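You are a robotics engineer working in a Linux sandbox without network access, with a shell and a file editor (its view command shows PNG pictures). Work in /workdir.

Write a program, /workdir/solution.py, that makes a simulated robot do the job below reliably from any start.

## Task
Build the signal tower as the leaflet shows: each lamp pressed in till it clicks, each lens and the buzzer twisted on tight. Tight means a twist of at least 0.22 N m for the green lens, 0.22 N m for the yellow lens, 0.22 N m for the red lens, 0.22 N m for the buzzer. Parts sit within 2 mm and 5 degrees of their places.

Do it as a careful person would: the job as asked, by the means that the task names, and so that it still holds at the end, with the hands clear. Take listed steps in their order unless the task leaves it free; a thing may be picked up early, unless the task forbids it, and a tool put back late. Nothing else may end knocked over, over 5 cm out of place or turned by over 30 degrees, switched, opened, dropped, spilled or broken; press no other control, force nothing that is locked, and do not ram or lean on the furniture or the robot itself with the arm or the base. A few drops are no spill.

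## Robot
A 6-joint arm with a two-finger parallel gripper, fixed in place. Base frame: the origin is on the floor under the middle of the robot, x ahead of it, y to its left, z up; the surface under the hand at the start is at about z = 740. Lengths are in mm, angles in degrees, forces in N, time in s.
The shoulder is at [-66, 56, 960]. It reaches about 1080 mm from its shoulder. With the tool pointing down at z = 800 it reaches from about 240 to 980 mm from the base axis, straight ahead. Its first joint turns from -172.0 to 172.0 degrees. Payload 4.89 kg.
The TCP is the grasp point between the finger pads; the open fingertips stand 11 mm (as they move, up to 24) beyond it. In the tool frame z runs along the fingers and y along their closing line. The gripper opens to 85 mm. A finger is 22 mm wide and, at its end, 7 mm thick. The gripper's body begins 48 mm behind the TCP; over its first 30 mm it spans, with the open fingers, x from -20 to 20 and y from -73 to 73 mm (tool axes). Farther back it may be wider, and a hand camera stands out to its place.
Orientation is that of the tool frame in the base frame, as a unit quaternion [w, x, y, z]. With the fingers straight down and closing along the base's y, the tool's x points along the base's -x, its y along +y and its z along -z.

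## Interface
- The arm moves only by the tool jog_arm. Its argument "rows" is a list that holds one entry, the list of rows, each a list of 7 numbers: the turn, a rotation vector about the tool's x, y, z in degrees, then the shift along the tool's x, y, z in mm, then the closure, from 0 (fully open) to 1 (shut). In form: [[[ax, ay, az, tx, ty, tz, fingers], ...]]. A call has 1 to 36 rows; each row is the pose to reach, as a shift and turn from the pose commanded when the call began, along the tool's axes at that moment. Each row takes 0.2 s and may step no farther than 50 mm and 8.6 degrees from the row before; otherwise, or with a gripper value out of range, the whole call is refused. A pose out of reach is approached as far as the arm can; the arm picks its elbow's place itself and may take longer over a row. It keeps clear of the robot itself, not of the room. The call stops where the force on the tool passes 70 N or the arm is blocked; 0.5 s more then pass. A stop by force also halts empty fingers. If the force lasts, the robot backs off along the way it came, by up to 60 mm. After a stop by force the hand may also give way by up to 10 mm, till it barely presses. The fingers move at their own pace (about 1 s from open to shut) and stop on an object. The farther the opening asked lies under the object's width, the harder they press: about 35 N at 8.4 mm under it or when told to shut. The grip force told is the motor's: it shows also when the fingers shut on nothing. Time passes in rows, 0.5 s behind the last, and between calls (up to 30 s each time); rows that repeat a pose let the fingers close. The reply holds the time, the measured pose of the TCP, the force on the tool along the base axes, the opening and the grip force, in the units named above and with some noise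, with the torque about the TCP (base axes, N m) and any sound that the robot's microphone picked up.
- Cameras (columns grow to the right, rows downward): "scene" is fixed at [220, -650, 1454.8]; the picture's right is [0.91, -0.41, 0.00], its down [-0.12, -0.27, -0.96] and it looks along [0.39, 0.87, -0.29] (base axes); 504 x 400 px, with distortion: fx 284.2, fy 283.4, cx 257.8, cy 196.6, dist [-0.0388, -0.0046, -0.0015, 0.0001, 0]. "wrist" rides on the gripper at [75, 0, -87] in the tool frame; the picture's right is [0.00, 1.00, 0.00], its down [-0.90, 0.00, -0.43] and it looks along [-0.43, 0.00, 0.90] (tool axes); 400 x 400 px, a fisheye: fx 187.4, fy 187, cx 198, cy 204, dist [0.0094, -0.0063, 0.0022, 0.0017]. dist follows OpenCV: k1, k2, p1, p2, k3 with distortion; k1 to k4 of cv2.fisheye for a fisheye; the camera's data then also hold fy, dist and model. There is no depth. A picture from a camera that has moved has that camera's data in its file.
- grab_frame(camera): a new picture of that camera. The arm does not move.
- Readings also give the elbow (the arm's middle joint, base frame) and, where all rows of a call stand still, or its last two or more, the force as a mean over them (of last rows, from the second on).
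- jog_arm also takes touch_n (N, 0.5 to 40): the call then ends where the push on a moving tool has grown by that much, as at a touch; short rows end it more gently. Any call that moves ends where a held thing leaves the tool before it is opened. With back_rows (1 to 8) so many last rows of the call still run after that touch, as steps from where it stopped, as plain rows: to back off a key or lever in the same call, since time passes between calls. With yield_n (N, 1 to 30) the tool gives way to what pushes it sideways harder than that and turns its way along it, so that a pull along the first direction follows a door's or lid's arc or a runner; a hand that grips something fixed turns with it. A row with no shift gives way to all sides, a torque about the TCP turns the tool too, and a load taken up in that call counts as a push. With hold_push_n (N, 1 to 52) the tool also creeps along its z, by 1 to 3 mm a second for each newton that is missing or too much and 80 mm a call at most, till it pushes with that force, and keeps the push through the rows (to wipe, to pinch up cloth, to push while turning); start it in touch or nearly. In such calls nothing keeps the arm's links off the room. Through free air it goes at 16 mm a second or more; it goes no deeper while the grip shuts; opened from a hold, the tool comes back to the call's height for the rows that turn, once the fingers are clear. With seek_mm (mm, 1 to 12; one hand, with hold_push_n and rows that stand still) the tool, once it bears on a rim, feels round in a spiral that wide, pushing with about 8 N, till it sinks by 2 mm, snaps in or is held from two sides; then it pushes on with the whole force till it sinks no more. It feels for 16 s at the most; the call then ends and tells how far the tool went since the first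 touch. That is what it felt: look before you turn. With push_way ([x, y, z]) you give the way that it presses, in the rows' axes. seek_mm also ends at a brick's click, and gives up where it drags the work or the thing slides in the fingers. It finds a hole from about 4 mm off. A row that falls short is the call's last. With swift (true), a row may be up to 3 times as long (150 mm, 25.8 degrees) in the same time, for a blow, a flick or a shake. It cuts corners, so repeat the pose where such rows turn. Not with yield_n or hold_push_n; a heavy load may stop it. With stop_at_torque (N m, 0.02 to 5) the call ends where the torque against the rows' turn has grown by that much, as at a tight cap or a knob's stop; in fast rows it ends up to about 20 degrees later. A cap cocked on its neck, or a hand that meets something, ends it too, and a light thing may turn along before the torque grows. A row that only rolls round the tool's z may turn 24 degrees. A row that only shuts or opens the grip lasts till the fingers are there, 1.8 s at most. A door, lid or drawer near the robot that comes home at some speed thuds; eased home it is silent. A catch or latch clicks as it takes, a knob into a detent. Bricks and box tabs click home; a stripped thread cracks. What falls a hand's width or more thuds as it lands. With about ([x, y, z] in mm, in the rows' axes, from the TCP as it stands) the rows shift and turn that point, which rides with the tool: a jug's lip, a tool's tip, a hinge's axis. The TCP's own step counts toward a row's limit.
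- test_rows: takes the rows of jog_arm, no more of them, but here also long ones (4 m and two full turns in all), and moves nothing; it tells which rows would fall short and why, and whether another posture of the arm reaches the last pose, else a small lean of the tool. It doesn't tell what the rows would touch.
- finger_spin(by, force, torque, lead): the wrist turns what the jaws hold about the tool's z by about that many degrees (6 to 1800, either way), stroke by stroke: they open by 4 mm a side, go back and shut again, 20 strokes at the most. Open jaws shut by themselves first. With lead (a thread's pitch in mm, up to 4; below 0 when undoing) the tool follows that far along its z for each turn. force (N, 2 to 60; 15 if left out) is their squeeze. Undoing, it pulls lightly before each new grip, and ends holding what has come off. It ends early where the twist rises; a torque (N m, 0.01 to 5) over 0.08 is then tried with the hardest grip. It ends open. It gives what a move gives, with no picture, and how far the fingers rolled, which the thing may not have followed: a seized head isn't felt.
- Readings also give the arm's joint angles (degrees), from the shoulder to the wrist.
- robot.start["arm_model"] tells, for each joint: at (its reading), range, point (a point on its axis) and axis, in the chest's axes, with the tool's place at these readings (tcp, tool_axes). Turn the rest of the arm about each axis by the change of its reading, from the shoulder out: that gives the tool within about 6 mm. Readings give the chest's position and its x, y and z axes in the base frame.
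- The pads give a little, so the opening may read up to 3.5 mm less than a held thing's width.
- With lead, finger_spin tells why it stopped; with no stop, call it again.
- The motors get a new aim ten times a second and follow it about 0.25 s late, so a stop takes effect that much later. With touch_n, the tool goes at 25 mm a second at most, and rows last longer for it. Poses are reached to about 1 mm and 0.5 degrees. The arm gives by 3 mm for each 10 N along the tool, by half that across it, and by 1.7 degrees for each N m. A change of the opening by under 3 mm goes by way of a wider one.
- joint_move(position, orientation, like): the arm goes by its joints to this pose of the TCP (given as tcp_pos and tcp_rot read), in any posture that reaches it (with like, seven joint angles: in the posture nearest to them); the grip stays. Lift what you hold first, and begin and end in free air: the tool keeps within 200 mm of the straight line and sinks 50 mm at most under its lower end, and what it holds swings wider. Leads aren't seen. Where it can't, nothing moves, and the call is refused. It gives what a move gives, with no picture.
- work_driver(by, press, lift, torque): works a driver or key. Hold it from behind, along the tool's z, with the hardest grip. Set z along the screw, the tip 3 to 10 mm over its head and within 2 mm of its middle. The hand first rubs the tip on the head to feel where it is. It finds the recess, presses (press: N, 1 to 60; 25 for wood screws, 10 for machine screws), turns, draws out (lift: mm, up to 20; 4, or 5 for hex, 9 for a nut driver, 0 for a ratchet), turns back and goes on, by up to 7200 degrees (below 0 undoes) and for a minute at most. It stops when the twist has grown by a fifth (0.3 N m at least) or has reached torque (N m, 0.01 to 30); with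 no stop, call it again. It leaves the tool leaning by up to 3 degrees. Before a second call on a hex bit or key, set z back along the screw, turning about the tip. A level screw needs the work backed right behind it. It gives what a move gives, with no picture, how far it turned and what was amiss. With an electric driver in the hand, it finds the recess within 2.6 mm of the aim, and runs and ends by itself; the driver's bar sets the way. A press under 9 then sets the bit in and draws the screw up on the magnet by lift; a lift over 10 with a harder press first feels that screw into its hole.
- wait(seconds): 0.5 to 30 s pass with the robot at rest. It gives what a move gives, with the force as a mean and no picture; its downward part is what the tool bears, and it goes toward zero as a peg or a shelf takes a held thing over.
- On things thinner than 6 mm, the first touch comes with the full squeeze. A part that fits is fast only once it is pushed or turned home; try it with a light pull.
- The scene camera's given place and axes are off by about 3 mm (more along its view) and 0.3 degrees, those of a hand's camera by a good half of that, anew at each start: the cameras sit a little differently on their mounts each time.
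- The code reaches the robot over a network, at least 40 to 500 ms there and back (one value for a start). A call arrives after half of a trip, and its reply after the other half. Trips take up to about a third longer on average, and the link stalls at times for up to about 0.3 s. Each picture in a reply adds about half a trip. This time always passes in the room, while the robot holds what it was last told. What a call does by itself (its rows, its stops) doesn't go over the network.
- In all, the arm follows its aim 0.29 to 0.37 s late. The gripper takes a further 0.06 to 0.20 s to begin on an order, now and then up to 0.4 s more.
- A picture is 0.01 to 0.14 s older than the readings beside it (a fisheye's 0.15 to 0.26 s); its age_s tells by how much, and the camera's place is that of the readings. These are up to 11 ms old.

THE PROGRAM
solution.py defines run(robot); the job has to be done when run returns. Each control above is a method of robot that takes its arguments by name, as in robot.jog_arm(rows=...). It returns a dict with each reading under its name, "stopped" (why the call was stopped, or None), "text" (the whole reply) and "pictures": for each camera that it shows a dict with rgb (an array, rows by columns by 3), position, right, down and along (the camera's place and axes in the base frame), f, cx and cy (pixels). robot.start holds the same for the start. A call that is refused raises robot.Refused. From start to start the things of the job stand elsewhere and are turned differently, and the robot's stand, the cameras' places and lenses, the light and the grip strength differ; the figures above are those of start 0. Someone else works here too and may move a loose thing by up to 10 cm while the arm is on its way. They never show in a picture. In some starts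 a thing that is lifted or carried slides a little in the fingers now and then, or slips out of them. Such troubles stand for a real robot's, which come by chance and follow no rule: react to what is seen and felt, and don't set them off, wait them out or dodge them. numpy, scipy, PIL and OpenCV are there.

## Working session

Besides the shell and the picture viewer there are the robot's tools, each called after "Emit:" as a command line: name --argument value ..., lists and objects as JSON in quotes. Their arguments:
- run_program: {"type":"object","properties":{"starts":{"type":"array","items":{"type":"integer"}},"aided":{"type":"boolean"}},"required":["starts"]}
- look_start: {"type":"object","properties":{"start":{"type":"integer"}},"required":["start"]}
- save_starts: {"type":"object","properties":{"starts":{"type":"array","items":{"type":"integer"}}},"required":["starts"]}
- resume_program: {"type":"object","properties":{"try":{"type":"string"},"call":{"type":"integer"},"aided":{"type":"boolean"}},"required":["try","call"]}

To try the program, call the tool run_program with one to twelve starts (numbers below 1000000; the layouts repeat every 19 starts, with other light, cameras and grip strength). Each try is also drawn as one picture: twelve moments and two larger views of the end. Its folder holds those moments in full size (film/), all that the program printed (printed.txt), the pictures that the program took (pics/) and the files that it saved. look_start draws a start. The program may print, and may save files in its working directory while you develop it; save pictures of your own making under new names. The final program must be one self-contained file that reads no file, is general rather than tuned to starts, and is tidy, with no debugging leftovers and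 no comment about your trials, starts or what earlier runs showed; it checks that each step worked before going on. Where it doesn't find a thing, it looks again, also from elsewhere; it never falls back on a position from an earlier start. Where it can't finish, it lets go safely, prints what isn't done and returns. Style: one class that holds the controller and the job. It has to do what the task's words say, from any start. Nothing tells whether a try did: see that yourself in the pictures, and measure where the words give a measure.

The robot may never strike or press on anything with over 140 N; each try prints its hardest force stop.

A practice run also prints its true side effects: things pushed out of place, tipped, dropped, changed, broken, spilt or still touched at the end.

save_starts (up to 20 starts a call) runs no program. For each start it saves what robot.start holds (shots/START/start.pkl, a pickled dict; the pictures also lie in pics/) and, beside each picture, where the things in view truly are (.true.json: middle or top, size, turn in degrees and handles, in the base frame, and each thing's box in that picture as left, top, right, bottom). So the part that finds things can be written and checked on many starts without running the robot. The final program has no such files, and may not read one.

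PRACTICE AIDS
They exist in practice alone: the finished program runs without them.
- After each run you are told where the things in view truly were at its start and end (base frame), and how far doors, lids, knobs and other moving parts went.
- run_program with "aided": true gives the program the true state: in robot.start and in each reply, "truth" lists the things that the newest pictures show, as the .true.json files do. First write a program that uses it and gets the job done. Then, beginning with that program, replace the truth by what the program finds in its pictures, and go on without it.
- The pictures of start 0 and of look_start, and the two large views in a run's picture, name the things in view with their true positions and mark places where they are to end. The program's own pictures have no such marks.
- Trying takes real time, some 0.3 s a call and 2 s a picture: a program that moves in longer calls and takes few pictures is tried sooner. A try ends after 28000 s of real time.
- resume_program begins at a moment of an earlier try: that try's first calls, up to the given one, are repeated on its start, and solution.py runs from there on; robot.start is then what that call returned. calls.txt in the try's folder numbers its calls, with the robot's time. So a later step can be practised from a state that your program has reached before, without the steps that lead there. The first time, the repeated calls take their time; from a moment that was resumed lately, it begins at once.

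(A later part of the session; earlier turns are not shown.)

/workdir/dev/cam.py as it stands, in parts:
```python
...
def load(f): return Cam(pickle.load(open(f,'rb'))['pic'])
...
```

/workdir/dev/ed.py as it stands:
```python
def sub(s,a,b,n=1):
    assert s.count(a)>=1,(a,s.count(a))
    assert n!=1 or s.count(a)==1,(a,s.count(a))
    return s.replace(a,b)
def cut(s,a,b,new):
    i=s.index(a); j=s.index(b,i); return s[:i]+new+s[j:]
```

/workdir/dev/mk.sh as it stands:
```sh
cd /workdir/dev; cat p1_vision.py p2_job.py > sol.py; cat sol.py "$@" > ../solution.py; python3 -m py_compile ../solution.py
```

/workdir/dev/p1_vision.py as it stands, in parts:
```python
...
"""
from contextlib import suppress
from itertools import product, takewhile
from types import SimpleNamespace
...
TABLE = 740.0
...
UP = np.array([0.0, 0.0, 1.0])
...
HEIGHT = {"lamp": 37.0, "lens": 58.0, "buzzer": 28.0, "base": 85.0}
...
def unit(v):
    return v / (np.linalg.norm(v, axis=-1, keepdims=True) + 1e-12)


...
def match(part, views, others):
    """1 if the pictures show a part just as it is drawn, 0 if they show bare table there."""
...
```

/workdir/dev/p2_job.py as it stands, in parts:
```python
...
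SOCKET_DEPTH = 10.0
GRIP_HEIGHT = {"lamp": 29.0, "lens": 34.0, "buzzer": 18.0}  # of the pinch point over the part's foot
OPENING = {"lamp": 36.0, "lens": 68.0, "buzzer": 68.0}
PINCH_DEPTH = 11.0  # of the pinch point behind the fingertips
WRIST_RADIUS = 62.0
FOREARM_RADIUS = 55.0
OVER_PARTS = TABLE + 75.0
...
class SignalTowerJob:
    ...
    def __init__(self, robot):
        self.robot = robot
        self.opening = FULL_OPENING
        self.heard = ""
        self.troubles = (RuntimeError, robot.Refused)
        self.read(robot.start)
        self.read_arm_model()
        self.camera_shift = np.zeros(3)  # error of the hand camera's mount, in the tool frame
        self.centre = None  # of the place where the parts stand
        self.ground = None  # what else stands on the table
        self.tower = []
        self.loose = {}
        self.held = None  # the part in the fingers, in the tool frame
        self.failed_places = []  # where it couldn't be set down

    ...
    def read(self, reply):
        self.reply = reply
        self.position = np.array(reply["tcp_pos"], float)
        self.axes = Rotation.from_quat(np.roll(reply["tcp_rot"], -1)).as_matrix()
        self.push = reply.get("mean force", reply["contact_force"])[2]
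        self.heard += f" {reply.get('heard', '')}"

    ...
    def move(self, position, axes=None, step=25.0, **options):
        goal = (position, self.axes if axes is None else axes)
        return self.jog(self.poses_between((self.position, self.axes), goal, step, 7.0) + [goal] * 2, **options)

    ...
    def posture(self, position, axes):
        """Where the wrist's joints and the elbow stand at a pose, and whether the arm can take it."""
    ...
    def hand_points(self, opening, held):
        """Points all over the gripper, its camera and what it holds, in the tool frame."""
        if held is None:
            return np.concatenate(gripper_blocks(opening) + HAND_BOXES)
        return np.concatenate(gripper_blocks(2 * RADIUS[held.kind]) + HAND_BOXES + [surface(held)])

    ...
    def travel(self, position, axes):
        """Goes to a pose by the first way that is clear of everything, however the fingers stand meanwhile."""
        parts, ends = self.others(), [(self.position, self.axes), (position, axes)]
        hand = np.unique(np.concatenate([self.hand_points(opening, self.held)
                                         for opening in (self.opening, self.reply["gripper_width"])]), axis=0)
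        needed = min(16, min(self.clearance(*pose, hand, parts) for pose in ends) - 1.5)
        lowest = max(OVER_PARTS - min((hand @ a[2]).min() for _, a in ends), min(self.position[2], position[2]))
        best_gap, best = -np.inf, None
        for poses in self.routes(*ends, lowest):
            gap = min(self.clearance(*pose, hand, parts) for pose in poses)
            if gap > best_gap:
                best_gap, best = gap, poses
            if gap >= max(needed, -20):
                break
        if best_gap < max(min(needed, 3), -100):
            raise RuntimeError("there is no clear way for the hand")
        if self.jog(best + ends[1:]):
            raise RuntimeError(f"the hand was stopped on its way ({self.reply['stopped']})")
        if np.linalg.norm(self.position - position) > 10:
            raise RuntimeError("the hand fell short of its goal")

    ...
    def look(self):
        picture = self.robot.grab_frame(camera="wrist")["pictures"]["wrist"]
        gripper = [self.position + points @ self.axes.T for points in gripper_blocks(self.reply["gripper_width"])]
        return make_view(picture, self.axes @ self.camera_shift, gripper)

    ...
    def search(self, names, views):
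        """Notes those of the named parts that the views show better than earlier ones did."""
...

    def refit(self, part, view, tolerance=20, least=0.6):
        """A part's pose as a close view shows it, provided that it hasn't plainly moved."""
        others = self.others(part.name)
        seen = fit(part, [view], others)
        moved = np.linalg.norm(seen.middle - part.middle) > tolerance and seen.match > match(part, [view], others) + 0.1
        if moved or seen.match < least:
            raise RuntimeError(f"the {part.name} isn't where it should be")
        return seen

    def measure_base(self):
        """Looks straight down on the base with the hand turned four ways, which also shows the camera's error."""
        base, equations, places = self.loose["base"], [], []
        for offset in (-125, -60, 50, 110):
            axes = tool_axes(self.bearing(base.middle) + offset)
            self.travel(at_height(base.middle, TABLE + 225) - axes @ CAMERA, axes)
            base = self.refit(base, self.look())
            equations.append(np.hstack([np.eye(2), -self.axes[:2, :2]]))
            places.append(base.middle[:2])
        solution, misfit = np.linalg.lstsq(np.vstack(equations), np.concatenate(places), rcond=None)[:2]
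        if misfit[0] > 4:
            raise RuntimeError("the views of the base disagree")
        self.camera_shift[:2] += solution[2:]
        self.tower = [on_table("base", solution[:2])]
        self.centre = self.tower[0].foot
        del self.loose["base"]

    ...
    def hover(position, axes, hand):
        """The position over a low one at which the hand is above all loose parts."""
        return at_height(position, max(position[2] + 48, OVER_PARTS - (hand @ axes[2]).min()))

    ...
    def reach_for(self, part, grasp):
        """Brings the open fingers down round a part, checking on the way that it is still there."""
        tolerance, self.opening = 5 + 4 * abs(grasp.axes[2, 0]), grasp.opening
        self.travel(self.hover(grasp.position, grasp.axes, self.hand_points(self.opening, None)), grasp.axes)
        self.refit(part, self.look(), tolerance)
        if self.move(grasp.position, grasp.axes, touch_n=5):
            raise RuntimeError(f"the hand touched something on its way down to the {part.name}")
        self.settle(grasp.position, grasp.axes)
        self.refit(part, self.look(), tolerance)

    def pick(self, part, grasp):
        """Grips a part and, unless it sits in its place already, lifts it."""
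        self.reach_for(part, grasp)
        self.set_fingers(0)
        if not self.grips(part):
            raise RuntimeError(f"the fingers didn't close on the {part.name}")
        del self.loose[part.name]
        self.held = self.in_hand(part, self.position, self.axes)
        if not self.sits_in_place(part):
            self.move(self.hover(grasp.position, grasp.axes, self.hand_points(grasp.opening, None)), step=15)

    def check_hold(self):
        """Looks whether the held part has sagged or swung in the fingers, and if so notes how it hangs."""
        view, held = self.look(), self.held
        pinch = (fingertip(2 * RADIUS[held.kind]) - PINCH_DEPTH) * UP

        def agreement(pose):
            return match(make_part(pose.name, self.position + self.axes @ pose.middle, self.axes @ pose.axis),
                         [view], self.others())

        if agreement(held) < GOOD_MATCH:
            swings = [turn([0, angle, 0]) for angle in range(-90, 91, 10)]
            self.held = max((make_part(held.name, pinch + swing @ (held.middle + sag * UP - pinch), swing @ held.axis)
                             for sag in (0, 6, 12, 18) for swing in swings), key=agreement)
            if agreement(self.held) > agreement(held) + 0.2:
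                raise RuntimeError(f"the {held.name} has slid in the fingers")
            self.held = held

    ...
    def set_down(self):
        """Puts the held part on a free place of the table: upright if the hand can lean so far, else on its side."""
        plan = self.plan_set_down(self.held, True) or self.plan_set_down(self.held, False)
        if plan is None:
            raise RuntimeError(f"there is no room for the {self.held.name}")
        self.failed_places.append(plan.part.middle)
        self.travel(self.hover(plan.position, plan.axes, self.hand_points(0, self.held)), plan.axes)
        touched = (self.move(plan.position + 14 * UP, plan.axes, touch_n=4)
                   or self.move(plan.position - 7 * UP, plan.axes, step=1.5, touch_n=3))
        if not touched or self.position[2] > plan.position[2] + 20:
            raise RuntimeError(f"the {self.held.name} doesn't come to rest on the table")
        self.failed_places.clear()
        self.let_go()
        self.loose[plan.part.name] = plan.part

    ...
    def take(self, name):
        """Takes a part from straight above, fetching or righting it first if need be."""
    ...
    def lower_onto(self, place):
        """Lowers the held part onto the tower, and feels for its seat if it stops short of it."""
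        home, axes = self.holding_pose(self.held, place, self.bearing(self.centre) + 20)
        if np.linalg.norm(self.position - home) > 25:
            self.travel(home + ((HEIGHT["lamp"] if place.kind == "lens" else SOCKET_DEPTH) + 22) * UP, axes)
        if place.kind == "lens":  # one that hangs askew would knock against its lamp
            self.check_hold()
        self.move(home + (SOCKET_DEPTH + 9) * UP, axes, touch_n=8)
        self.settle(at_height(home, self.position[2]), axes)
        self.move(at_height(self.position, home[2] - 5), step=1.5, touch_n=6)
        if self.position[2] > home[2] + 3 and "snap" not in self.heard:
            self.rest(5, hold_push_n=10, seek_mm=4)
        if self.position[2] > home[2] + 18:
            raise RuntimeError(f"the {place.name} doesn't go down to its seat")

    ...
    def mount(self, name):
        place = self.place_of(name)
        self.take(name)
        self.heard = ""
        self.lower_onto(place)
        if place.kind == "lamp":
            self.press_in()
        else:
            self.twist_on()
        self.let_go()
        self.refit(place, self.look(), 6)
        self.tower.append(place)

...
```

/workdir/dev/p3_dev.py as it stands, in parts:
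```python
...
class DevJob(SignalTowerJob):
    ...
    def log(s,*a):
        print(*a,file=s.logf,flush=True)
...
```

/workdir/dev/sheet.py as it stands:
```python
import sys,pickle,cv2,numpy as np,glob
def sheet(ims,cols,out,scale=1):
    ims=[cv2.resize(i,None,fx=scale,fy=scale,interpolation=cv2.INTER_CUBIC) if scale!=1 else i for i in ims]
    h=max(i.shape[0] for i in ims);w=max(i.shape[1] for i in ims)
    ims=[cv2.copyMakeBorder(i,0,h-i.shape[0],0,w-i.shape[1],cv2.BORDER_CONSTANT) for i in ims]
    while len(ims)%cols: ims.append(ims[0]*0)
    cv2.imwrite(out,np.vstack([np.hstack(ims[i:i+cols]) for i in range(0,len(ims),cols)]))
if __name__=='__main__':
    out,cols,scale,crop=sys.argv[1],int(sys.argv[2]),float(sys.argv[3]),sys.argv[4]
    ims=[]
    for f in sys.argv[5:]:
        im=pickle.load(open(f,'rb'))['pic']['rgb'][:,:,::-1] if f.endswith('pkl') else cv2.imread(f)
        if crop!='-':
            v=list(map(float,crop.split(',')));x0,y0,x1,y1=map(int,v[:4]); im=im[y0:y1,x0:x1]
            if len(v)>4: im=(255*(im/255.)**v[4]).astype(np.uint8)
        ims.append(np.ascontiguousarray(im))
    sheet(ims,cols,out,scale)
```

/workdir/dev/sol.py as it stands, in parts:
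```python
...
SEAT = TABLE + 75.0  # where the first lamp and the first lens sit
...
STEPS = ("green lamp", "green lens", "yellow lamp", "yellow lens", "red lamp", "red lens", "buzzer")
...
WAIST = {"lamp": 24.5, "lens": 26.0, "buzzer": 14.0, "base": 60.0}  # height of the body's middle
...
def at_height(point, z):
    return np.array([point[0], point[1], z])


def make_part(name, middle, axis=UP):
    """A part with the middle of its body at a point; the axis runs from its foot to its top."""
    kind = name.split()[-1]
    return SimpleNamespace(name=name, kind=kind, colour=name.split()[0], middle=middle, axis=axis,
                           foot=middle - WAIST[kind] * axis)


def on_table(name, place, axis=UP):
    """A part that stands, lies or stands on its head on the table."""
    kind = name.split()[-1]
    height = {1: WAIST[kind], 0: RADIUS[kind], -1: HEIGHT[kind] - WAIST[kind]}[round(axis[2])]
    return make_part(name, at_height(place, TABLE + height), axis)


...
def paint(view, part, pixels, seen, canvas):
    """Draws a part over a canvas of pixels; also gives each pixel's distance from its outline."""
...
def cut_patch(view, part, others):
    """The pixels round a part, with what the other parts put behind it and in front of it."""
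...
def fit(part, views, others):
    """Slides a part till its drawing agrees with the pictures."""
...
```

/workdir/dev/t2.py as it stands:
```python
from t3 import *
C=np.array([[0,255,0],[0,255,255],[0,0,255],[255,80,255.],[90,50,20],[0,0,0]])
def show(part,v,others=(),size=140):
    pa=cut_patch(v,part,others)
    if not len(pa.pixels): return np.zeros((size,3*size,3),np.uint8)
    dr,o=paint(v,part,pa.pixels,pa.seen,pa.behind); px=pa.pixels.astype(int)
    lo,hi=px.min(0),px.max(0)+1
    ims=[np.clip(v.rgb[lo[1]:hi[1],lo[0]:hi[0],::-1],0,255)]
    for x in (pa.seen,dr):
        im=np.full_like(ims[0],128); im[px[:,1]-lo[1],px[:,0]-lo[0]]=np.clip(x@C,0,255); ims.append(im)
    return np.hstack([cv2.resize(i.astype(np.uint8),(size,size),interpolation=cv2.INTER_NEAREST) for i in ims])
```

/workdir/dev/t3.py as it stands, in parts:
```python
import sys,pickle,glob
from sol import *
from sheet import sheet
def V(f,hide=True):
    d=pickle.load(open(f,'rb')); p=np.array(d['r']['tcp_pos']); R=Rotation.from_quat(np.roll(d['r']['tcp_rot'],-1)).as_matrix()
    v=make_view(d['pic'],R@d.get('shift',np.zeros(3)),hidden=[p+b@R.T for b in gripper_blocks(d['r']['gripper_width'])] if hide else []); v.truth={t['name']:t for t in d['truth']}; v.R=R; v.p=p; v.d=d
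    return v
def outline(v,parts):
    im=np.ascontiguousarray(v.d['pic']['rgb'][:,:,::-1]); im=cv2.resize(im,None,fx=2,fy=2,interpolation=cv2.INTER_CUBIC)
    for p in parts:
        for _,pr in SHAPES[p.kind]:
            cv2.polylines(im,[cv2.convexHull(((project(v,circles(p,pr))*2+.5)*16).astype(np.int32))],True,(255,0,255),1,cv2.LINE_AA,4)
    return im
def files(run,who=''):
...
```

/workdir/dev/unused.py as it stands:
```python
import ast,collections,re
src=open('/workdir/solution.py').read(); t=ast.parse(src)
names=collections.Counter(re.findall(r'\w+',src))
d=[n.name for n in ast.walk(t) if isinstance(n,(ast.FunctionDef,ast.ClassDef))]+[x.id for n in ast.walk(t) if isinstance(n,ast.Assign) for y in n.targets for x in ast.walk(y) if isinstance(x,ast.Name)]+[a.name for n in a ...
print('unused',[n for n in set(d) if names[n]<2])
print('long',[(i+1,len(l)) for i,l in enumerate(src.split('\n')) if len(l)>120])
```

Emit:
run_program --starts '[38005,57012]' --aided true

```text
start 38005: the program ran to its end; ended at 434 s after 152 calls; force stops 0; side effects: none; picture: runs/032_start38005/film.png
truly, at the start (base frame, mm): green lamp middle [666.0, 477.0, 758.0], turned 168.0 degrees; green lens middle [691.0, 306.0, 769.0], turned -170.0 degrees; yellow lamp middle [519.0, 640.0, 758.0], turned -178.0 degrees; yellow lens middle [582.0, 762.0, 769.0], turned -85.0 degrees; red lamp middle [788.0, 628.0, 758.0], turned 46.0 degrees; red lens middle [751.0, 459.0, 769.0], turned 106.0 degrees; buzzer middle [527.0, 526.0, 754.0], turned 151.0 degrees; baffle nut middle [718.0, -25.0, 831.0], turned -90.0 degrees; filter bowl middle [718.0, -25.0, 826.0], turned -90.0 degrees; bowl guard middle [718.0, -25.0, 814.0], turned -90.0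 degrees; dirty element middle [658.0, 95.0, 754.0], turned 90.0 degrees; scrap tray middle [698.0, -195.0, 755.0], turned -90.0 degrees; air filter leaflet middle [987.0, -25.0, 873.0], turned -90.0 degrees
truly, at the end (base frame, mm): green lamp middle [666.0, 477.0, 758.0], turned 168.0 degrees; green lens middle [691.0, 306.0, 769.0], turned -170.0 degrees; yellow lamp middle [519.0, 640.0, 758.0], turned -178.0 degrees; yellow lens middle [597.0, 402.0, 769.0], turned -70.0 degrees; red lamp middle [788.0, 628.0, 758.0], turned 46.0 degrees; red lens middle [751.0, 459.0, 769.0], turned 106.0 degrees; buzzer middle [527.0, 526.0, 754.0], turned 151.0 degrees; signal tower leaflet middle [980.0, 548.0, 873.0], turned -90.0 degrees
Setback: the yellow lens isn't where it should be.
  @ 23
Setback: the red lamp isn't where it should be.
  @ 54
Setback: the red lamp isn't where it should be.
  @ 72
Setback: the red lamp isn't where it should be.
  @ 90
Setback: the red lamp isn't where it should be.
  @ 106
Setback: the red lamp isn't where it should be.
  @ 121
Setback: the red lamp isn't where it should be.
  @ 136
Setback: the red lamp isn't where it should be.
Not done: green lamp, green lens, yellow lamp, yellow lens, red lamp, red lens, buzzer
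cpu 85

start 57012: the program ran to its end; ended at 643 s after 268 calls; force stops 0; side effects: none; picture: runs/032_start57012/film.png
truly, at the start (base frame, mm): green lamp middle [437.0, 560.0, 758.0], turned 89.0 degrees; green lens middle [574.0, 687.0, 769.0], turned 34.0 degrees; yellow lamp middle [281.0, 553.0, 758.0], turned 144.0 degrees; yellow lens middle [207.0, 620.0, 769.0], turned 95.0 degrees; red lamp middle [465.0, 656.0, 758.0], turned -151.0 degrees; red lens middle [521.0, 859.0, 769.0], turned 75.0 degrees; buzzer middle [329.0, 782.0, 754.0], turned 87.0 degrees
truly, at the end (base frame, mm): green lens middle [415.0, 738.0, 844.0], turned 20.0 degrees; yellow lens middle [415.0, 738.0, 892.0], turned -81.0 degrees; red lens middle [415.0, 738.0, 941.0], turned 73.0 degrees; buzzer middle [415.0, 738.0, 974.0], turned 25.0 degrees; signal tower leaflet middle [246.0, 913.0, 873.0], turned 44.0 degrees
Setback: the yellow lens left the fingers.
  @ 108
The signal tower is built.
cpu 28
```

```bash
cd /workdir/dev && grep -E "FIT|SURVEY|BASE" ../runs/032_start38005/log.txt | head -42 | cut -c1-130; sed -i 's/v.rgb\[/np.asarray(v.d["pic"]["rgb"],float)[/' t2.py; python3 - <<'E'
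from t2 import *
rows=[]
for f in files('032_start38005','measure')[4:8]:
    v=V(f); t=min((t for t in v.truth.values() if t['name'] in STEPS),key=lambda t:np.linalg.norm((t['centre']-v.position)[:2]))
    o=[p for p in v.d['others'] if p.name!=t['name']]
    p=fit(on_table(t['name'],np.array(t['centre'])),[v],o); print(f[-9:],t['name'],round(p.match,2))
    rows.append(np.hstack([cv2.resize(v.d['pic']['rgb'][...,::-1],(220,220),interpolation=cv2.INTER_AREA),show(p,v,o,220)]))
cv2.imwrite('../view/a.png',np.vstack(rows))
E
```

```text
  SURVEY green lamp [666. 476. 764.] [0. 0. 1.] m 0.84 [ 0.5 -0.6  0.5] 0
  SURVEY green lens [692. 304. 766.] [0. 0. 1.] m 0.84 [ 1.2 -1.9  0. ] 0
  SURVEY yellow lamp [519. 641. 764.] [0. 0. 1.] m 0.80 [-0.5  1.   0.5] 0
  SURVEY yellow lens [583. 764. 766.] [0. 0. 1.] m 0.85 [0.6 2.4 0. ] 0
  SURVEY red lamp [790. 628. 764.] [0. 0. 1.] m 0.88 [2.3 0.3 0.5] 0
  SURVEY red lens [754. 459. 766.] [0. 0. 1.] m 0.84 [2.5 0.1 0. ] 0
  SURVEY buzzer [527. 526. 754.] [0. 0. 1.] m 0.91 [-0.1 -0.1  0. ] 0
  SURVEY base [729. 534. 800.] [0. 0. 1.] m 0.98
  FIT base [728.4 536.8 800. ]  d 2.8 m 0.97
  FIT base [728.3 536.4 800. ]  d 0.5 m 0.97
  FIT base [728.4 536.2 800. ]  d 0.2 m 0.97
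  FIT base [728.4 536.6 800. ]  d 0.4 m 0.97
  BASE [728.36 536.49 740.  ] [-0.17  0.07  0.  ]
  FIT yellow lens [581.5 761.3 766. ]  d 0.0 m 0.98 [-0.5 -0.7  0. ] 0
  NOFIT yellow lens [584.2 764.4 766. ]  d 4.2 m -0.02 [-75.8 -52.6   0. ] 0
  SURVEY green lamp [666. 477. 764.] [0. 0. 1.] m 0.84 [ 0.2 -0.2  0.5] 0
  SURVEY green lens [692. 304. 766.] [0. 0. 1.] m 0.85 [ 0.8 -1.9  0. ] 0
  SURVEY yellow lamp [517. 642. 764.] [0. 0. 1.] m 0.81 [-1.5  1.8  0.5] 0
  SURVEY yellow lens [661. 821. 766.] [0. 0. 1.] m 0.86 [1.  4.5 0. ] 0
  SURVEY red lamp [790. 629. 764.] [0. 0. 1.] m 0.87 [2.  0.8 0.5] 0
  SURVEY red lens [753. 460. 766.] [0. 0. 1.] m 0.85 [2.  0.5 0. ] 0
  SURVEY buzzer [527. 526. 754.] [0. 0. 1.] m 0.92 [-0.4  0.3  0. ] 0
  FIT yellow lens [660.8 818.9 766. ]  d 0.0 m 0.96 [0.8 1.9 0. ] 0
  FIT yellow lens [661.1 820.3 766. ]  d 1.5 m 0.96 [1.1 3.3 0. ] 0
  FIT yellow lens [664.4 824.1 766. ]  d 6.4 m 0.82 [4.4 7.1 0. ] 0
  FIT red lamp [787.1 628.5 764.5]  d 0.0 m 0.97 [-0.9  0.5  0.5] 0
  FIT red lamp [790.7 629.9 764.5]  d 3.8 m 0.94 [2.7 1.9 0.5] 0
  NOFIT red lamp [793.5 631.6 764.5]  d 7.1 m 0.89 [5.5 3.6 0.5] 0
  SURVEY green lamp [666. 477. 764.] [0. 0. 1.] m 0.83 [-0.  -0.1  0.5] 0
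  SURVEY green lens [692. 304. 766.] [0. 0. 1.] m 0.85 [ 1.  -1.7  0. ] 0
  SURVEY yellow lamp [518. 642. 764.] [0. 0. 1.] m 0.81 [-1.3  1.9  0.5] 0
  SURVEY yellow lens [596. 401. 766.] [0. 0. 1.] m 0.89 [-1.  -0.6  0. ] 0
  SURVEY red lamp [790. 629. 764.] [0. 0. 1.] m 0.88 [1.8 1.1 0.5] 0
  SURVEY red lens [753. 460. 766.] [0. 0. 1.] m 0.86 [2.  0.6 0. ] 0
  SURVEY buzzer [527. 526. 754.] [0. 0. 1.] m 0.92 [-0.3  0.4  0. ] 0
  FIT red lamp [786.9 628.5 764.5]  d 0.0 m 0.97 [-1.1  0.5  0.5] 0
  FIT red lamp [790.8 630.3 764.5]  d 4.3 m 0.94 [2.8 2.3 0.5] 0
  NOFIT red lamp [793.7 631.4 764.5]  d 7.3 m 0.89 [5.7 3.4 0.5] 0
  SURVEY green lamp [666. 477. 764.] [0. 0. 1.] m 0.85 [ 0.  -0.2  0.5] 0
  SURVEY green lens [692. 304. 766.] [0. 0. 1.] m 0.85 [ 0.8 -1.8  0. ] 0
  SURVEY yellow lamp [518. 642. 764.] [0. 0. 1.] m 0.83 [-1.4  1.9  0.5] 0
  SURVEY yellow lens [596. 401. 766.] [0. 0. 1.] m 0.88 [-1.1 -0.6  0. ] 0
x_020.pkl yellow lens 0.98
x_032.pkl yellow lamp 0.0
x_047.pkl red lamp 0.97
x_063.pkl red lamp 0.97
```

View /workdir/runs/031_start57012/film.png

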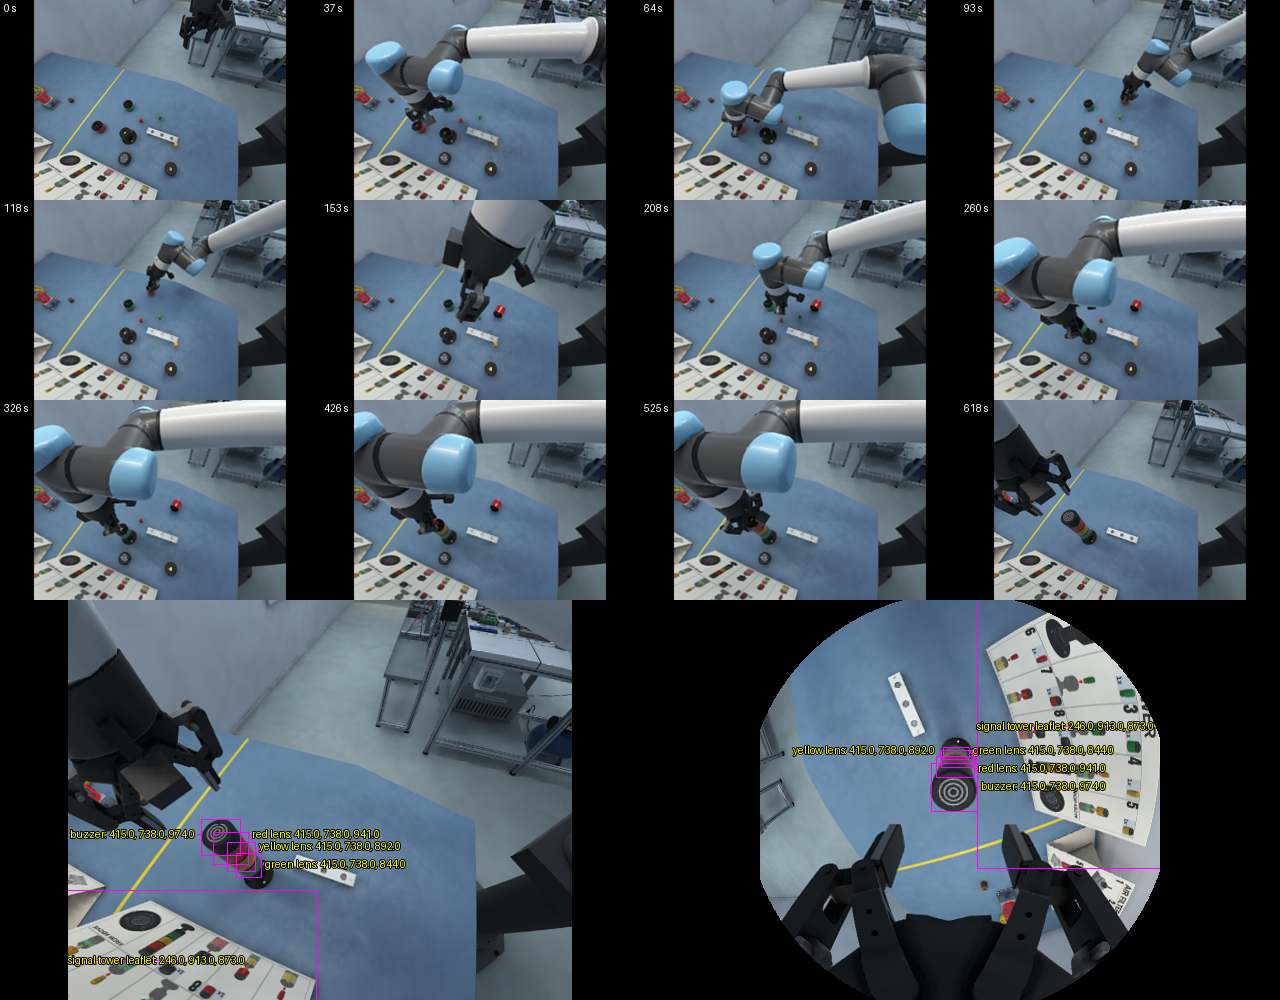

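```bash
cd /workdir/runs/031_start57012; awk '{printf "%s:%s:%s ", $1, int($2), substr($4,1,2)}' calls.txt | cut -c1-1100
```

```text
1:1:jo 2:3:jo 3:3:gr 4:8:jo 5:9:gr 6:13:jo 7:14:gr 8:18:jo 9:18:gr 10:32:jo 11:32:gr 12:37:jo 13:37:gr 14:43:jo 15:43:gr 16:47:jo 17:48:gr 18:55:jo 19:55:gr 20:59:jo 21:60:gr 22:64:jo 23:64:gr 24:67:jo 25:69:jo 26:74:jo 27:78:jo 28:81:jo 29:83:jo 30:86:jo 31:90:jo 32:92:jo 33:94:jo 34:98:jo 35:101:jo 36:104:jo 37:106:jo 38:111:jo 39:115:jo 40:117:jo 41:119:jo 42:125:jo 43:128:jo 44:131:jo 45:133:jo 46:138:jo 47:140:jo 48:142:jo 49:148:jo 50:148:gr 51:153:jo 52:153:gr 53:157:jo 54:158:gr 55:175:jo 56:176:gr 57:184:jo 58:185:gr 59:189:jo 60:190:jo 61:192:jo 62:192:gr 63:195:jo 64:198:jo 65:200:jo 66:202:jo 67:208:jo 68:208:gr 69:212:jo 70:212:gr 71:216:jo 72:218:jo 73:218:gr 74:220:jo 75:223:jo 76:227:jo 77:229:jo 78:233:jo 79:235:jo 80:237:jo 81:237:gr 82:242:jo 83:243:gr 84:247:jo 85:247:gr 86:251:jo 87:251:gr 88:254:jo 89:256:jo 90:260:jo 91:260:gr 92:264:jo 93:265:jo 94:267:jo 95:271:jo 96:273:jo 97:275:jo 98:278:jo 99:280:jo 100:282:jo 101:284:jo 102:285:jo 103:287:jo 104:289:jo 105:290:jo 106:292:jo 107:294:jo 108:297:jo 109:297:gr 110:302:jo 111:303:gr 112:308:jo 113:308:gr 114:
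```

```bash
cd /workdir/dev && cat > e14.py <<'E'

def run(robot):
    s=robot.start; print(s['text'][:420].replace('\n','; '))
    r=robot.grab_frame(camera='wrist'); print([t for t in r['truth'] if t['name']=='red lens'])
E
sh mk.sh e14.py
```

```text
(no output)
```

Emit:
resume_program --try "031_start57012" --call 27 --aided true

```text
start 57012: the program ran to its end; ended at 79 s after 1 calls; force stops 0; side effects: wj lens red is still touched; picture: runs/033_start57012/film.png
truly, at the start (base frame, mm): green lamp middle [437.0, 560.0, 758.0], turned 89.0 degrees; green lens middle [574.0, 687.0, 769.0], turned 34.0 degrees; yellow lamp middle [281.0, 553.0, 758.0], turned 144.0 degrees; yellow lens middle [207.0, 620.0, 769.0], turned 95.0 degrees; red lamp middle [465.0, 656.0, 758.0], turned -151.0 degrees; red lens middle [521.0, 859.0, 769.0], turned 75.0 degrees; buzzer middle [329.0, 782.0, 754.0], turned 87.0 degrees
truly, at the end (base frame, mm): green lamp middle [437.0, 560.0, 758.0], turned 89.0 degrees; green lens middle [577.0, 685.0, 769.0], turned 37.0 degrees; yellow lamp middle [281.0, 553.0, 758.0], turned 144.0 degrees; yellow lens middle [207.0, 620.0, 769.0], turned 95.0 degrees; red lamp middle [465.0, 656.0, 758.0], turned -151.0 degrees; red lens middle [543.0, 561.0, 770.0], turned 85.0 degrees; buzzer middle [329.0, 782.0, 754.0], turned 87.0 degrees
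time: 78.3; tcp_pos: [542.9, 556.8, 804.7]; tcp_rot: [0.163, -0.622, 0.754, 0.136]; contact_force: [0.5, -1.4, 0.5]; moment: [-0.01, -0.04, -0.02]; gripper_width: 49.8; gripper_force: 31.9; joint angles: [32.7, 40.6, 0.0, 96.6, 154.6, 72.5, -43.6]; elbow: [286.2, 156.9, 1282.8]; joints allow a turn about the tool's z of: [210.0, -130.0]; chest position: [0.2, 0.1, 960.2]; chest axes: [[1.0, 0.0, 0.0], [0.0, 1.0, 0.0], [0.0, 0.0
[{'name': 'red lens', 'centre': [543.0, 561.0, 770.0], 'size': [50.0, 50.0, 58.0], 'yaw': 85.0, 'tilt': 2, 'foot_top_z': [740.0, 799.0]}]
```

```bash
cd /workdir/dev && python3 - <<'E'
from ed import *
s=open('p1_vision.py').read()
s=sub(s,"from contextlib import suppress\n","from collections import Counter\nfrom contextlib import suppress\n")
open('p1_vision.py','w').write(s)
s=open('p2_job.py').read()
s=sub(s,"""PINCH_DEPTH = 11.0  # of the pinch point behind the fingertips
""","""PINCH_DEPTH = 11.0  # of the pinch point behind the fingertips
SAG = {kind: HEIGHT[kind] - height + PINCH_DEPTH for kind, height in GRIP_HEIGHT.items()}  # at most, in the fingers
""")
s=sub(s,"""        self.loose = {}
        self.held = None""","""        self.loose = {}
        self.doubts = Counter()  # how often each part has looked amiss from close by
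        self.held = None""")
s=sub(s,"""        lowest = max(OVER_PARTS - min((hand @ a[2]).min() for _, a in ends), min(self.position[2], position[2]))
""","""        floor = TABLE + HEIGHT["lens"] + SAG[self.held.kind] if self.held else OVER_PARTS
        lowest = max(floor - min((hand @ a[2]).min() for _, a in ends), min(self.position[2], position[2]))
""")
s=cut(s,"    def refit(self","    def measure_base",'''    def refit(self, part, view, tolerance=20, least=0.6):
        """A part's pose as a close view shows it, provided that it hasn't plainly moved across the line of sight.

        A part that looked amiss before and has been found again is given a little more leeway each time.
        """
        others, leeway = self.others(part.name), self.doubts[part.name]
        seen = fit(part, [view], others)
        offset = np.linalg.norm(np.cross(seen.middle - part.middle, unit(part.middle - view.position)))
        moved = offset > tolerance + leeway and seen.match > match(part, [view], others) + 0.1
        if moved or seen.match < least - 0.03 * leeway:
            self.doubts[part.name] += 1
            raise RuntimeError(f"the {part.name} isn't where it should be")
        return seen

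''')
s=sub(s,"""        tolerance, self.opening = 5 + 4 * abs(grasp.axes[2, 0]), grasp.opening
""","""        tolerance, self.opening = 4.5 + 2 * abs(grasp.axes[2, 0]), grasp.opening
""")
s=sub(s,"""            self.move(self.hover(grasp.position, grasp.axes, self.hand_points(grasp.opening, None)), step=15)
""","""            self.heard = ""
            self.move(self.hover(grasp.position, grasp.axes, self.hand_points(grasp.opening, None)), step=15)
""")
s=sub(s,"""        self.take(name)
        self.heard = ""
""","""        self.take(name)
""")
s=sub(s,"""        self.heard = ""
        self.troubles""","""        self.heard = ""  # since a part was last lifted
        self.troubles""")
s=sub(s,"for sag in (0, 6, 12, 18) for swing","for sag in np.arange(0, SAG[held.kind], 6) for swing")
s=sub(s,"self.position[2] > plan.position[2] + 20:","self.position[2] > plan.position[2] + SAG[self.held.kind] + 4:")
s=sub(s,"""            self.travel(home + ((HEIGHT["lamp"] if place.kind == "lens" else SOCKET_DEPTH) + 22) * UP, axes)
""","""            top = home + (HEIGHT["lamp"] if place.kind == "lens" else SOCKET_DEPTH) * UP
            gaps = [gap for gap in (SAG[place.kind] + 3, 22, 16) if self.posture(top + gap * UP, axes).slack > 8]
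            self.travel(top + max(gaps, default=10) * UP, axes)
""")
open('p2_job.py','w').write(s)
E
sh mk.sh; python3 unused.py; sh mk.sh p3_dev.py
cat > marg.py <<'E'
import re,glob,sys,collections,numpy as np
S=collections.defaultdict(list)
for d in sum([glob.glob(f'/workdir/runs/{a}*') for a in sys.argv[1:]],[]):
    L=open(d+'/log.txt').read().split('\n')
    for i,l in enumerate(L):
        m=re.match(r'  FIT (.*?) \[.* d (\S+) m (\S+)',l)
        if m:
            w=L[i-1].split()[2].split('<')[0]
            if w=='reach_for': w+='_hi' if 'travel' in L[i-2] else '_lo'
            lean=float(re.search(r' l(\d\S*)',L[i-2])[1]) if re.search(r' l(\d\S*)',L[i-2]) else 0
            S[(w,m[1].split()[-1],'lean' if lean>5 else '')].append((float(m[2]),float(m[3])))
for k in sorted(S):
    a=np.array(S[k]); print(*k,len(a),'d',np.sort(a[:,0])[-3:],'m',np.sort(a[:,1])[:4])
E
python3 marg.py 027 020 019 032
```

```text
unused ['__init__']
long []
look_down_on buzzer  25 d [0. 0. 0.] m [0.95 0.96 0.96 0.97]
look_down_on lamp  62 d [0. 0. 0.] m [0.92 0.94 0.94 0.95]
look_down_on lamp lean 12 d [0. 0. 0.] m [0.91 0.93 0.93 0.97]
look_down_on lens  73 d [0. 0. 0.] m [0.93 0.93 0.93 0.93]
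look_down_on lens lean 7 d [0. 0. 0.] m [0.93 0.94 0.94 0.95]
measure_base base  84 d [6.9 8.5 9.6] m [0.97 0.97 0.97 0.97]
mount buzzer  20 d [2.  2.1 2.3] m [0.64 0.69 0.7  0.72]
mount lamp  60 d [1.9 2.5 2.6] m [0.8  0.83 0.85 0.87]
mount lens  60 d [1.6 1.7 1.8] m [0.86 0.86 0.86 0.87]
pick buzzer  29 d [2.7 3.3 3.7] m [0.85 0.87 0.89 0.9 ]
pick lamp  68 d [2.7 2.8 3.6] m [0.85 0.86 0.86 0.86]
pick lamp lean 6 d [1.  1.5 5.2] m [0.81 0.83 0.84 0.89]
pick lens  78 d [1.8 1.8 1.8] m [0.89 0.89 0.89 0.91]
pick lens lean 10 d [1.9 2.2 2.3] m [0.93 0.93 0.94 0.95]
reach_for_hi buzzer  10 d [1.1 1.1 1.5] m [0.97 0.98 0.98 0.98]
reach_for_hi lamp  27 d [2.4 2.6 2.7] m [0.91 0.91 0.92 0.92]
reach_for_hi lamp lean 10 d [4.1 4.2 4.3] m [0.91 0.94 0.94 0.94]
reach_for_hi lens  29 d [1.7 1.9 2.1] m [0.91 0.91 0.91 0.92]
reach_for_hi lens lean 6 d [1.1 1.5 1.8] m [0.93 0.93 0.94 0.96]
reach_for_lo buzzer  10 d [1.6 1.8 2. ] m [0.91 0.91 0.93 0.94]
reach_for_lo lamp  27 d [3.6 3.7 3.8] m [0.87 0.87 0.89 0.9 ]
reach_for_lo lamp lean 3 d [0.8 0.8 2.4] m [0.86 0.89 0.9 ]
reach_for_lo lens  29 d [2.7 2.7 2.8] m [0.93 0.94 0.94 0.94]
reach_for_lo lens lean 6 d [2.5 4.9 6.4] m [0.82 0.93 0.93 0.94]
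```

```bash
cd /workdir/dev && python3 - <<'E'
from t2 import *
rows=[]
for run in ('027_start6','027_start0','027_start15','027_start1'):
    f=files(run)[-1]; v=V(f); o=v.d['others']
    p=fit(make_part('buzzer',at_height(o[0].foot,SEAT+3*48+14)),[v],o); print(f[-9:],round(p.match,2),[round(fit(make_part('buzzer',p.middle+dz*UP),[v],o).match,2) for dz in (-2,1,2,4)])
    pa=cut_patch(v,p,o); dr,out=paint(v,p,pa.pixels,pa.seen,pa.behind); print((((dr-pa.seen)[out<3])**2).sum(0).round(),(out<0).sum())
    rows.append(show(p,v,o,170))
cv2.imwrite('../view/a.png',np.vstack([np.hstack(rows[:2]),np.hstack(rows[2:])]))
E
```

```text
x_191.pkl 0.64 [np.float32(0.66), np.float32(0.64), np.float32(0.64), np.float32(0.62)]
[  0.   0.  24. 152.   0.   0.] 2565
x_235.pkl 0.69 [np.float32(0.71), np.float32(0.68), np.float32(0.67), np.float32(0.63)]
[  0.   0.  16. 137.   0.   0.] 2648
x_196.pkl 0.7 [np.float32(0.72), np.float32(0.68), np.float32(0.67), np.float32(0.63)]
[  0.   0.  36. 114.   0.   0.] 2609
x_209.pkl 0.85 [np.float32(0.86), np.float32(0.84), np.float32(0.82), np.float32(0.77)]
[ 0.  0. 11. 59.  0.  0.] 2608
```

View /workdir/view/a.png

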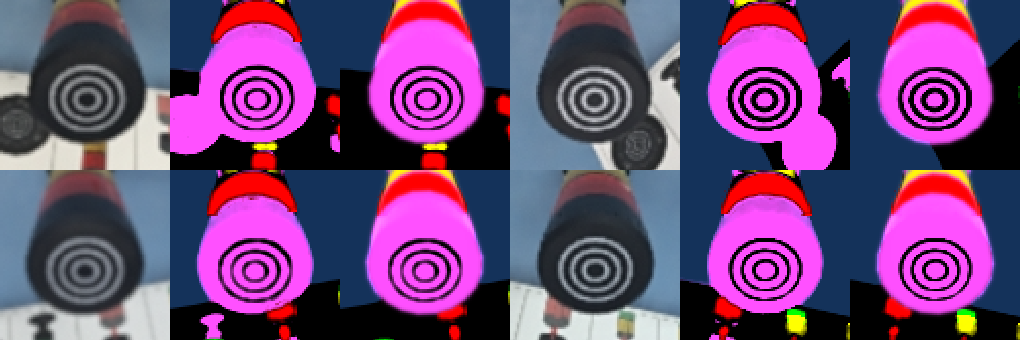

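```bash
cd /workdir/dev && python3 - <<'E'
from ed import *
s=open('p2_job.py').read()
s=sub(s,"self.refit(place, self.look(), 6)","self.refit(place, self.look(), tolerance=6, least=0.4)")
open('p2_job.py','w').write(s)
E
sh mk.sh p3_dev.py; python3 - <<'E'
import sys; sys.path.insert(0,'/workdir/dev')
from t3 import *
# score of the next part in the picture taken before it is mounted (= part absent)
for run in ('027_start6','027_start0','027_start15'):
    out=[]
    for k,f in enumerate([f for f in files(run) if pickle.load(open(f,'rb'))['who']=='mount'][:-1]):
        v=V(f); c=v.d['others'][0].foot
        pl=lambda n:make_part(n,at_height(c,SEAT+48*(STEPS.index(n)//2)+WAIST[n.split()[-1]]))
        o=[p for p in v.d['others'] if p.name!=STEPS[k+1]]+[pl(STEPS[k])]
        out.append(round(float(match(pl(STEPS[k+1]),[v],o)),2))
    print(out)
E
```

```text
[0.05, 0.05, 0.08, 0.04, -0.01, -0.04]
[0.01, 0.1, 0.12, 0.06, 0.13, 0.05]
[0.04, 0.09, 0.05, 0.05, -0.01, -0.08]
```

Emit:
run_program --starts '[38005,76005,76001,76009,76012,76013]' --aided true

```text
start 38005: the program ran to its end; ended at 527 s after 227 calls; force stops 0; side effects: none; picture: runs/034_start38005/film.png
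truly, at the start (base frame, mm): green lamp middle [666.0, 477.0, 758.0], turned 168.0 degrees; green lens middle [691.0, 306.0, 769.0], turned -170.0 degrees; yellow lamp middle [519.0, 640.0, 758.0], turned -178.0 degrees; yellow lens middle [582.0, 762.0, 769.0], turned -85.0 degrees; red lamp middle [788.0, 628.0, 758.0], turned 46.0 degrees; red lens middle [751.0, 459.0, 769.0], turned 106.0 degrees; buzzer middle [527.0, 526.0, 754.0], turned 151.0 degrees; baffle nut middle [718.0, -25.0, 831.0], turned -90.0 degrees; filter bowl middle [718.0, -25.0, 826.0], turned -90.0 degrees; bowl guard middle [718.0, -25.0, 814.0], turned -90.0 degrees; dirty element middle [658.0, 95.0, 754.0], turned 90.0 degrees; scrap tray middle [698.0, -195.0, 755.0], turned -90.0 degrees; air filter leaflet middle [987.0, -25.0, 873.0], turned -90.0 degrees
truly, at the end (base frame, mm): green lens middle [728.0, 535.0, 844.0], turned 178.0 degrees; yellow lens middle [728.0, 535.0, 892.0], turned -97.0 degrees; red lens middle [728.0, 535.0, 941.0], turned 56.0 degrees; buzzer middle [728.0, 535.0, 974.0], turned 117.0 degrees; signal tower leaflet middle [980.0, 548.0, 873.0], turned -90.0 degrees
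The signal tower is built.
cpu 22

start 76005: the program ran to its end; ended at 525 s after 248 calls; force stops 0; side effects: none; picture: runs/034_start76005/film.png
truly, at the start (base frame, mm): green lamp middle [666.0, 477.0, 758.0], turned 168.0 degrees; green lens middle [691.0, 305.0, 769.0], turned -170.0 degrees; yellow lamp middle [520.0, 639.0, 758.0], turned -178.0 degrees; yellow lens middle [583.0, 761.0, 769.0], turned -85.0 degrees; red lamp middle [788.0, 627.0, 758.0], turned 46.0 degrees; red lens middle [751.0, 459.0, 769.0], turned 106.0 degrees; buzzer middle [527.0, 526.0, 754.0], turned 151.0 degrees; dirty element middle [658.0, 95.0, 754.0], turned 90.0 degrees
truly, at the end (base frame, mm): green lens middle [728.0, 535.0, 844.0], turned 178.0 degrees; yellow lens middle [728.0, 535.0, 892.0], turned -108.0 degrees; red lens middle [728.0, 535.0, 941.0], turned 55.0 degrees; buzzer middle [728.0, 535.0, 974.0], turned 117.0 degrees; signal tower leaflet middle [981.0, 548.0, 873.0], turned -90.0 degrees
Setback: the yellow lens isn't where it should be.
  @ 22
The signal tower is built.
cpu 37

start 76001: the program ran to its end; ended at 520 s after 257 calls; force stops 0; side effects: none; picture: runs/034_start76001/film.png
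truly, at the start (base frame, mm): green lamp middle [431.0, 742.0, 758.0], turned -123.0 degrees; green lens middle [680.0, 449.0, 769.0], turned 108.0 degrees; yellow lamp middle [794.0, 631.0, 758.0], turned -102.0 degrees; yellow lens middle [688.0, 801.0, 769.0], turned 95.0 degrees; red lamp middle [480.0, 534.0, 758.0], turned -30.0 degrees; red lens middle [768.0, 513.0, 769.0], turned 49.0 degrees; buzzer middle [587.0, 504.0, 754.0], turned 98.0 degrees; baffle nut middle [668.0, -25.0, 831.0], turned -90.0 degrees; filter bowl middle [668.0, -25.0, 826.0], turned -90.0 degrees; bowl guard middle [668.0, -25.0, 814.0], turned -90.0 degrees; dirty element middle [608.0, 95.0, 754.0], turned 90.0 degrees; air filter leaflet middle [937.0, -25.0, 873.0], turned -90.0 degrees; scrap tray middle [648.0, -195.0, 755.0], turned -90.0 degrees
truly, at the end (base frame, mm): green lens middle [678.0, 535.0, 844.0], turned 79.0 degrees; yellow lens middle [678.0, 535.0, 892.0], turned 58.0 degrees; red lens middle [678.0, 535.0, 941.0], turned 70.0 degrees; buzzer middle [678.0, 535.0, 974.0], turned 70.0 degrees; signal tower leaflet middle [937.0, 535.0, 873.0], turned -90.0 degrees
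Setback: the red lens has slid in the fingers.
  @ 179
The signal tower is built.
cpu 23

start 76009: the program ran to its end; ended at 460 s after 218 calls; force stops 0; side effects: none; picture: runs/034_start76009/film.png
truly, at the start (base frame, mm): green lamp middle [814.0, 674.0, 758.0], turned 30.0 degrees; green lens middle [739.0, 600.0, 769.0], turned 150.0 degrees; yellow lamp middle [521.0, 581.0, 758.0], turned 56.0 degrees; yellow lens middle [728.0, 728.0, 769.0], turned 91.0 degrees; red lamp middle [468.0, 606.0, 758.0], turned 0.0 degrees; red lens middle [599.0, 460.0, 769.0], turned -63.0 degrees; buzzer middle [755.0, 442.0, 754.0], turned 110.0 degrees
truly, at the end (base frame, mm): green lens middle [678.0, 535.0, 844.0], turned 144.0 degrees; yellow lens middle [678.0, 535.0, 892.0], turned 89.0 degrees; red lens middle [678.0, 535.0, 941.0], turned -88.0 degrees; buzzer middle [678.0, 535.0, 974.0], turned 93.0 degrees; signal tower leaflet middle [937.0, 535.0, 873.0], turned -90.0 degrees
The signal tower is built.
cpu 16

start 76012: the program ran to its end; ended at 425 s after 195 calls; force stops 0; side effects: none; picture: runs/034_start76012/film.png
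truly, at the start (base frame, mm): green lamp middle [437.0, 560.0, 758.0], turned 89.0 degrees; green lens middle [574.0, 687.0, 769.0], turned 34.0 degrees; yellow lamp middle [281.0, 553.0, 758.0], turned 144.0 degrees; yellow lens middle [207.0, 620.0, 769.0], turned 95.0 degrees; red lamp middle [465.0, 656.0, 758.0], turned -151.0 degrees; red lens middle [520.0, 860.0, 769.0], turned 75.0 degrees; buzzer middle [329.0, 782.0, 754.0], turned 87.0 degrees
truly, at the end (base frame, mm): green lens middle [415.0, 738.0, 844.0], turned 20.0 degrees; yellow lens middle [415.0, 738.0, 892.0], turned 57.0 degrees; red lens middle [415.0, 738.0, 941.0], turned 72.0 degrees; buzzer middle [415.0, 738.0, 974.0], turned 25.0 degrees; signal tower leaflet middle [246.0, 913.0, 873.0], turned 44.0 degrees
The signal tower is built.
cpu 19

start 76013: the program ran to its end; ended at 322 s after 108 calls; force stops 0; side effects: none; picture: runs/034_start76013/film.png
truly, at the start (base frame, mm): green lamp middle [680.0, 816.0, 758.0], turned 174.0 degrees; green lens middle [576.0, 269.0, 769.0], turned -180.0 degrees; yellow lamp middle [464.0, 528.0, 758.0], turned -176.0 degrees; yellow lens middle [683.0, 368.0, 769.0], turned 51.0 degrees; red lamp middle [712.0, 604.0, 758.0], turned 161.0 degrees; red lens middle [559.0, 555.0, 769.0], turned 130.0 degrees; buzzer middle [613.0, 465.0, 754.0], turned 12.0 degrees
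truly, at the end (base frame, mm): green lamp middle [685.0, 87.0, 749.0], turned 157.0 degrees; green lens middle [576.0, 269.0, 769.0], turned -180.0 degrees; yellow lamp middle [500.0, 436.0, 759.0], turned -164.0 degrees; yellow lens middle [683.0, 368.0, 769.0], turned 51.0 degrees; red lamp middle [712.0, 604.0, 758.0], turned 161.0 degrees; red lens middle [559.0, 555.0, 769.0], turned 130.0 degrees; buzzer middle [613.0, 465.0, 754.0], turned 12.0 degrees; dirty element middle [608.0, 95.0, 754.0], turned 90.0 degrees; filter bowl middle [668.0, -25.0, 826.0], turned -90.0 degrees; baffle nut middle [668.0, -25.0, 831.0], turned -90.0 degrees; bowl guard middle [668.0, -25.0, 814.0], turned -90.0 degrees; new element middle [668.0, -25.0, 808.0], turned 90.0 degrees; air filter leaflet middle [937.0, -25.0, 873.0], turned -90.0 degrees; scrap tray middle [648.0, -195.0, 755.0], turned -90.0 degrees; signal tower leaflet middle [896.0, 471.0, 873.0], turned -89.0 degrees
Setback: the green lamp doesn't come to rest on the table.
  @ 57
Setback: the green lamp doesn't come to rest on the table.
  @ 63
Setback: the green lamp doesn't come to rest on the table.
  @ 69
Setback: the green lamp doesn't come to rest on the table.
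  @ 76
Setback: the green lamp doesn't come to rest on the table.
  @ 82
Setback: the green lamp doesn't come to rest on the table.
  @ 88
Setback: the green lamp doesn't come to rest on the table.
  @ 94
Setback: the green lamp doesn't come to rest on the table.
Not done: green lamp, green lens, yellow lamp, yellow lens, red lamp, red lens, buzzer
cpu 20
```

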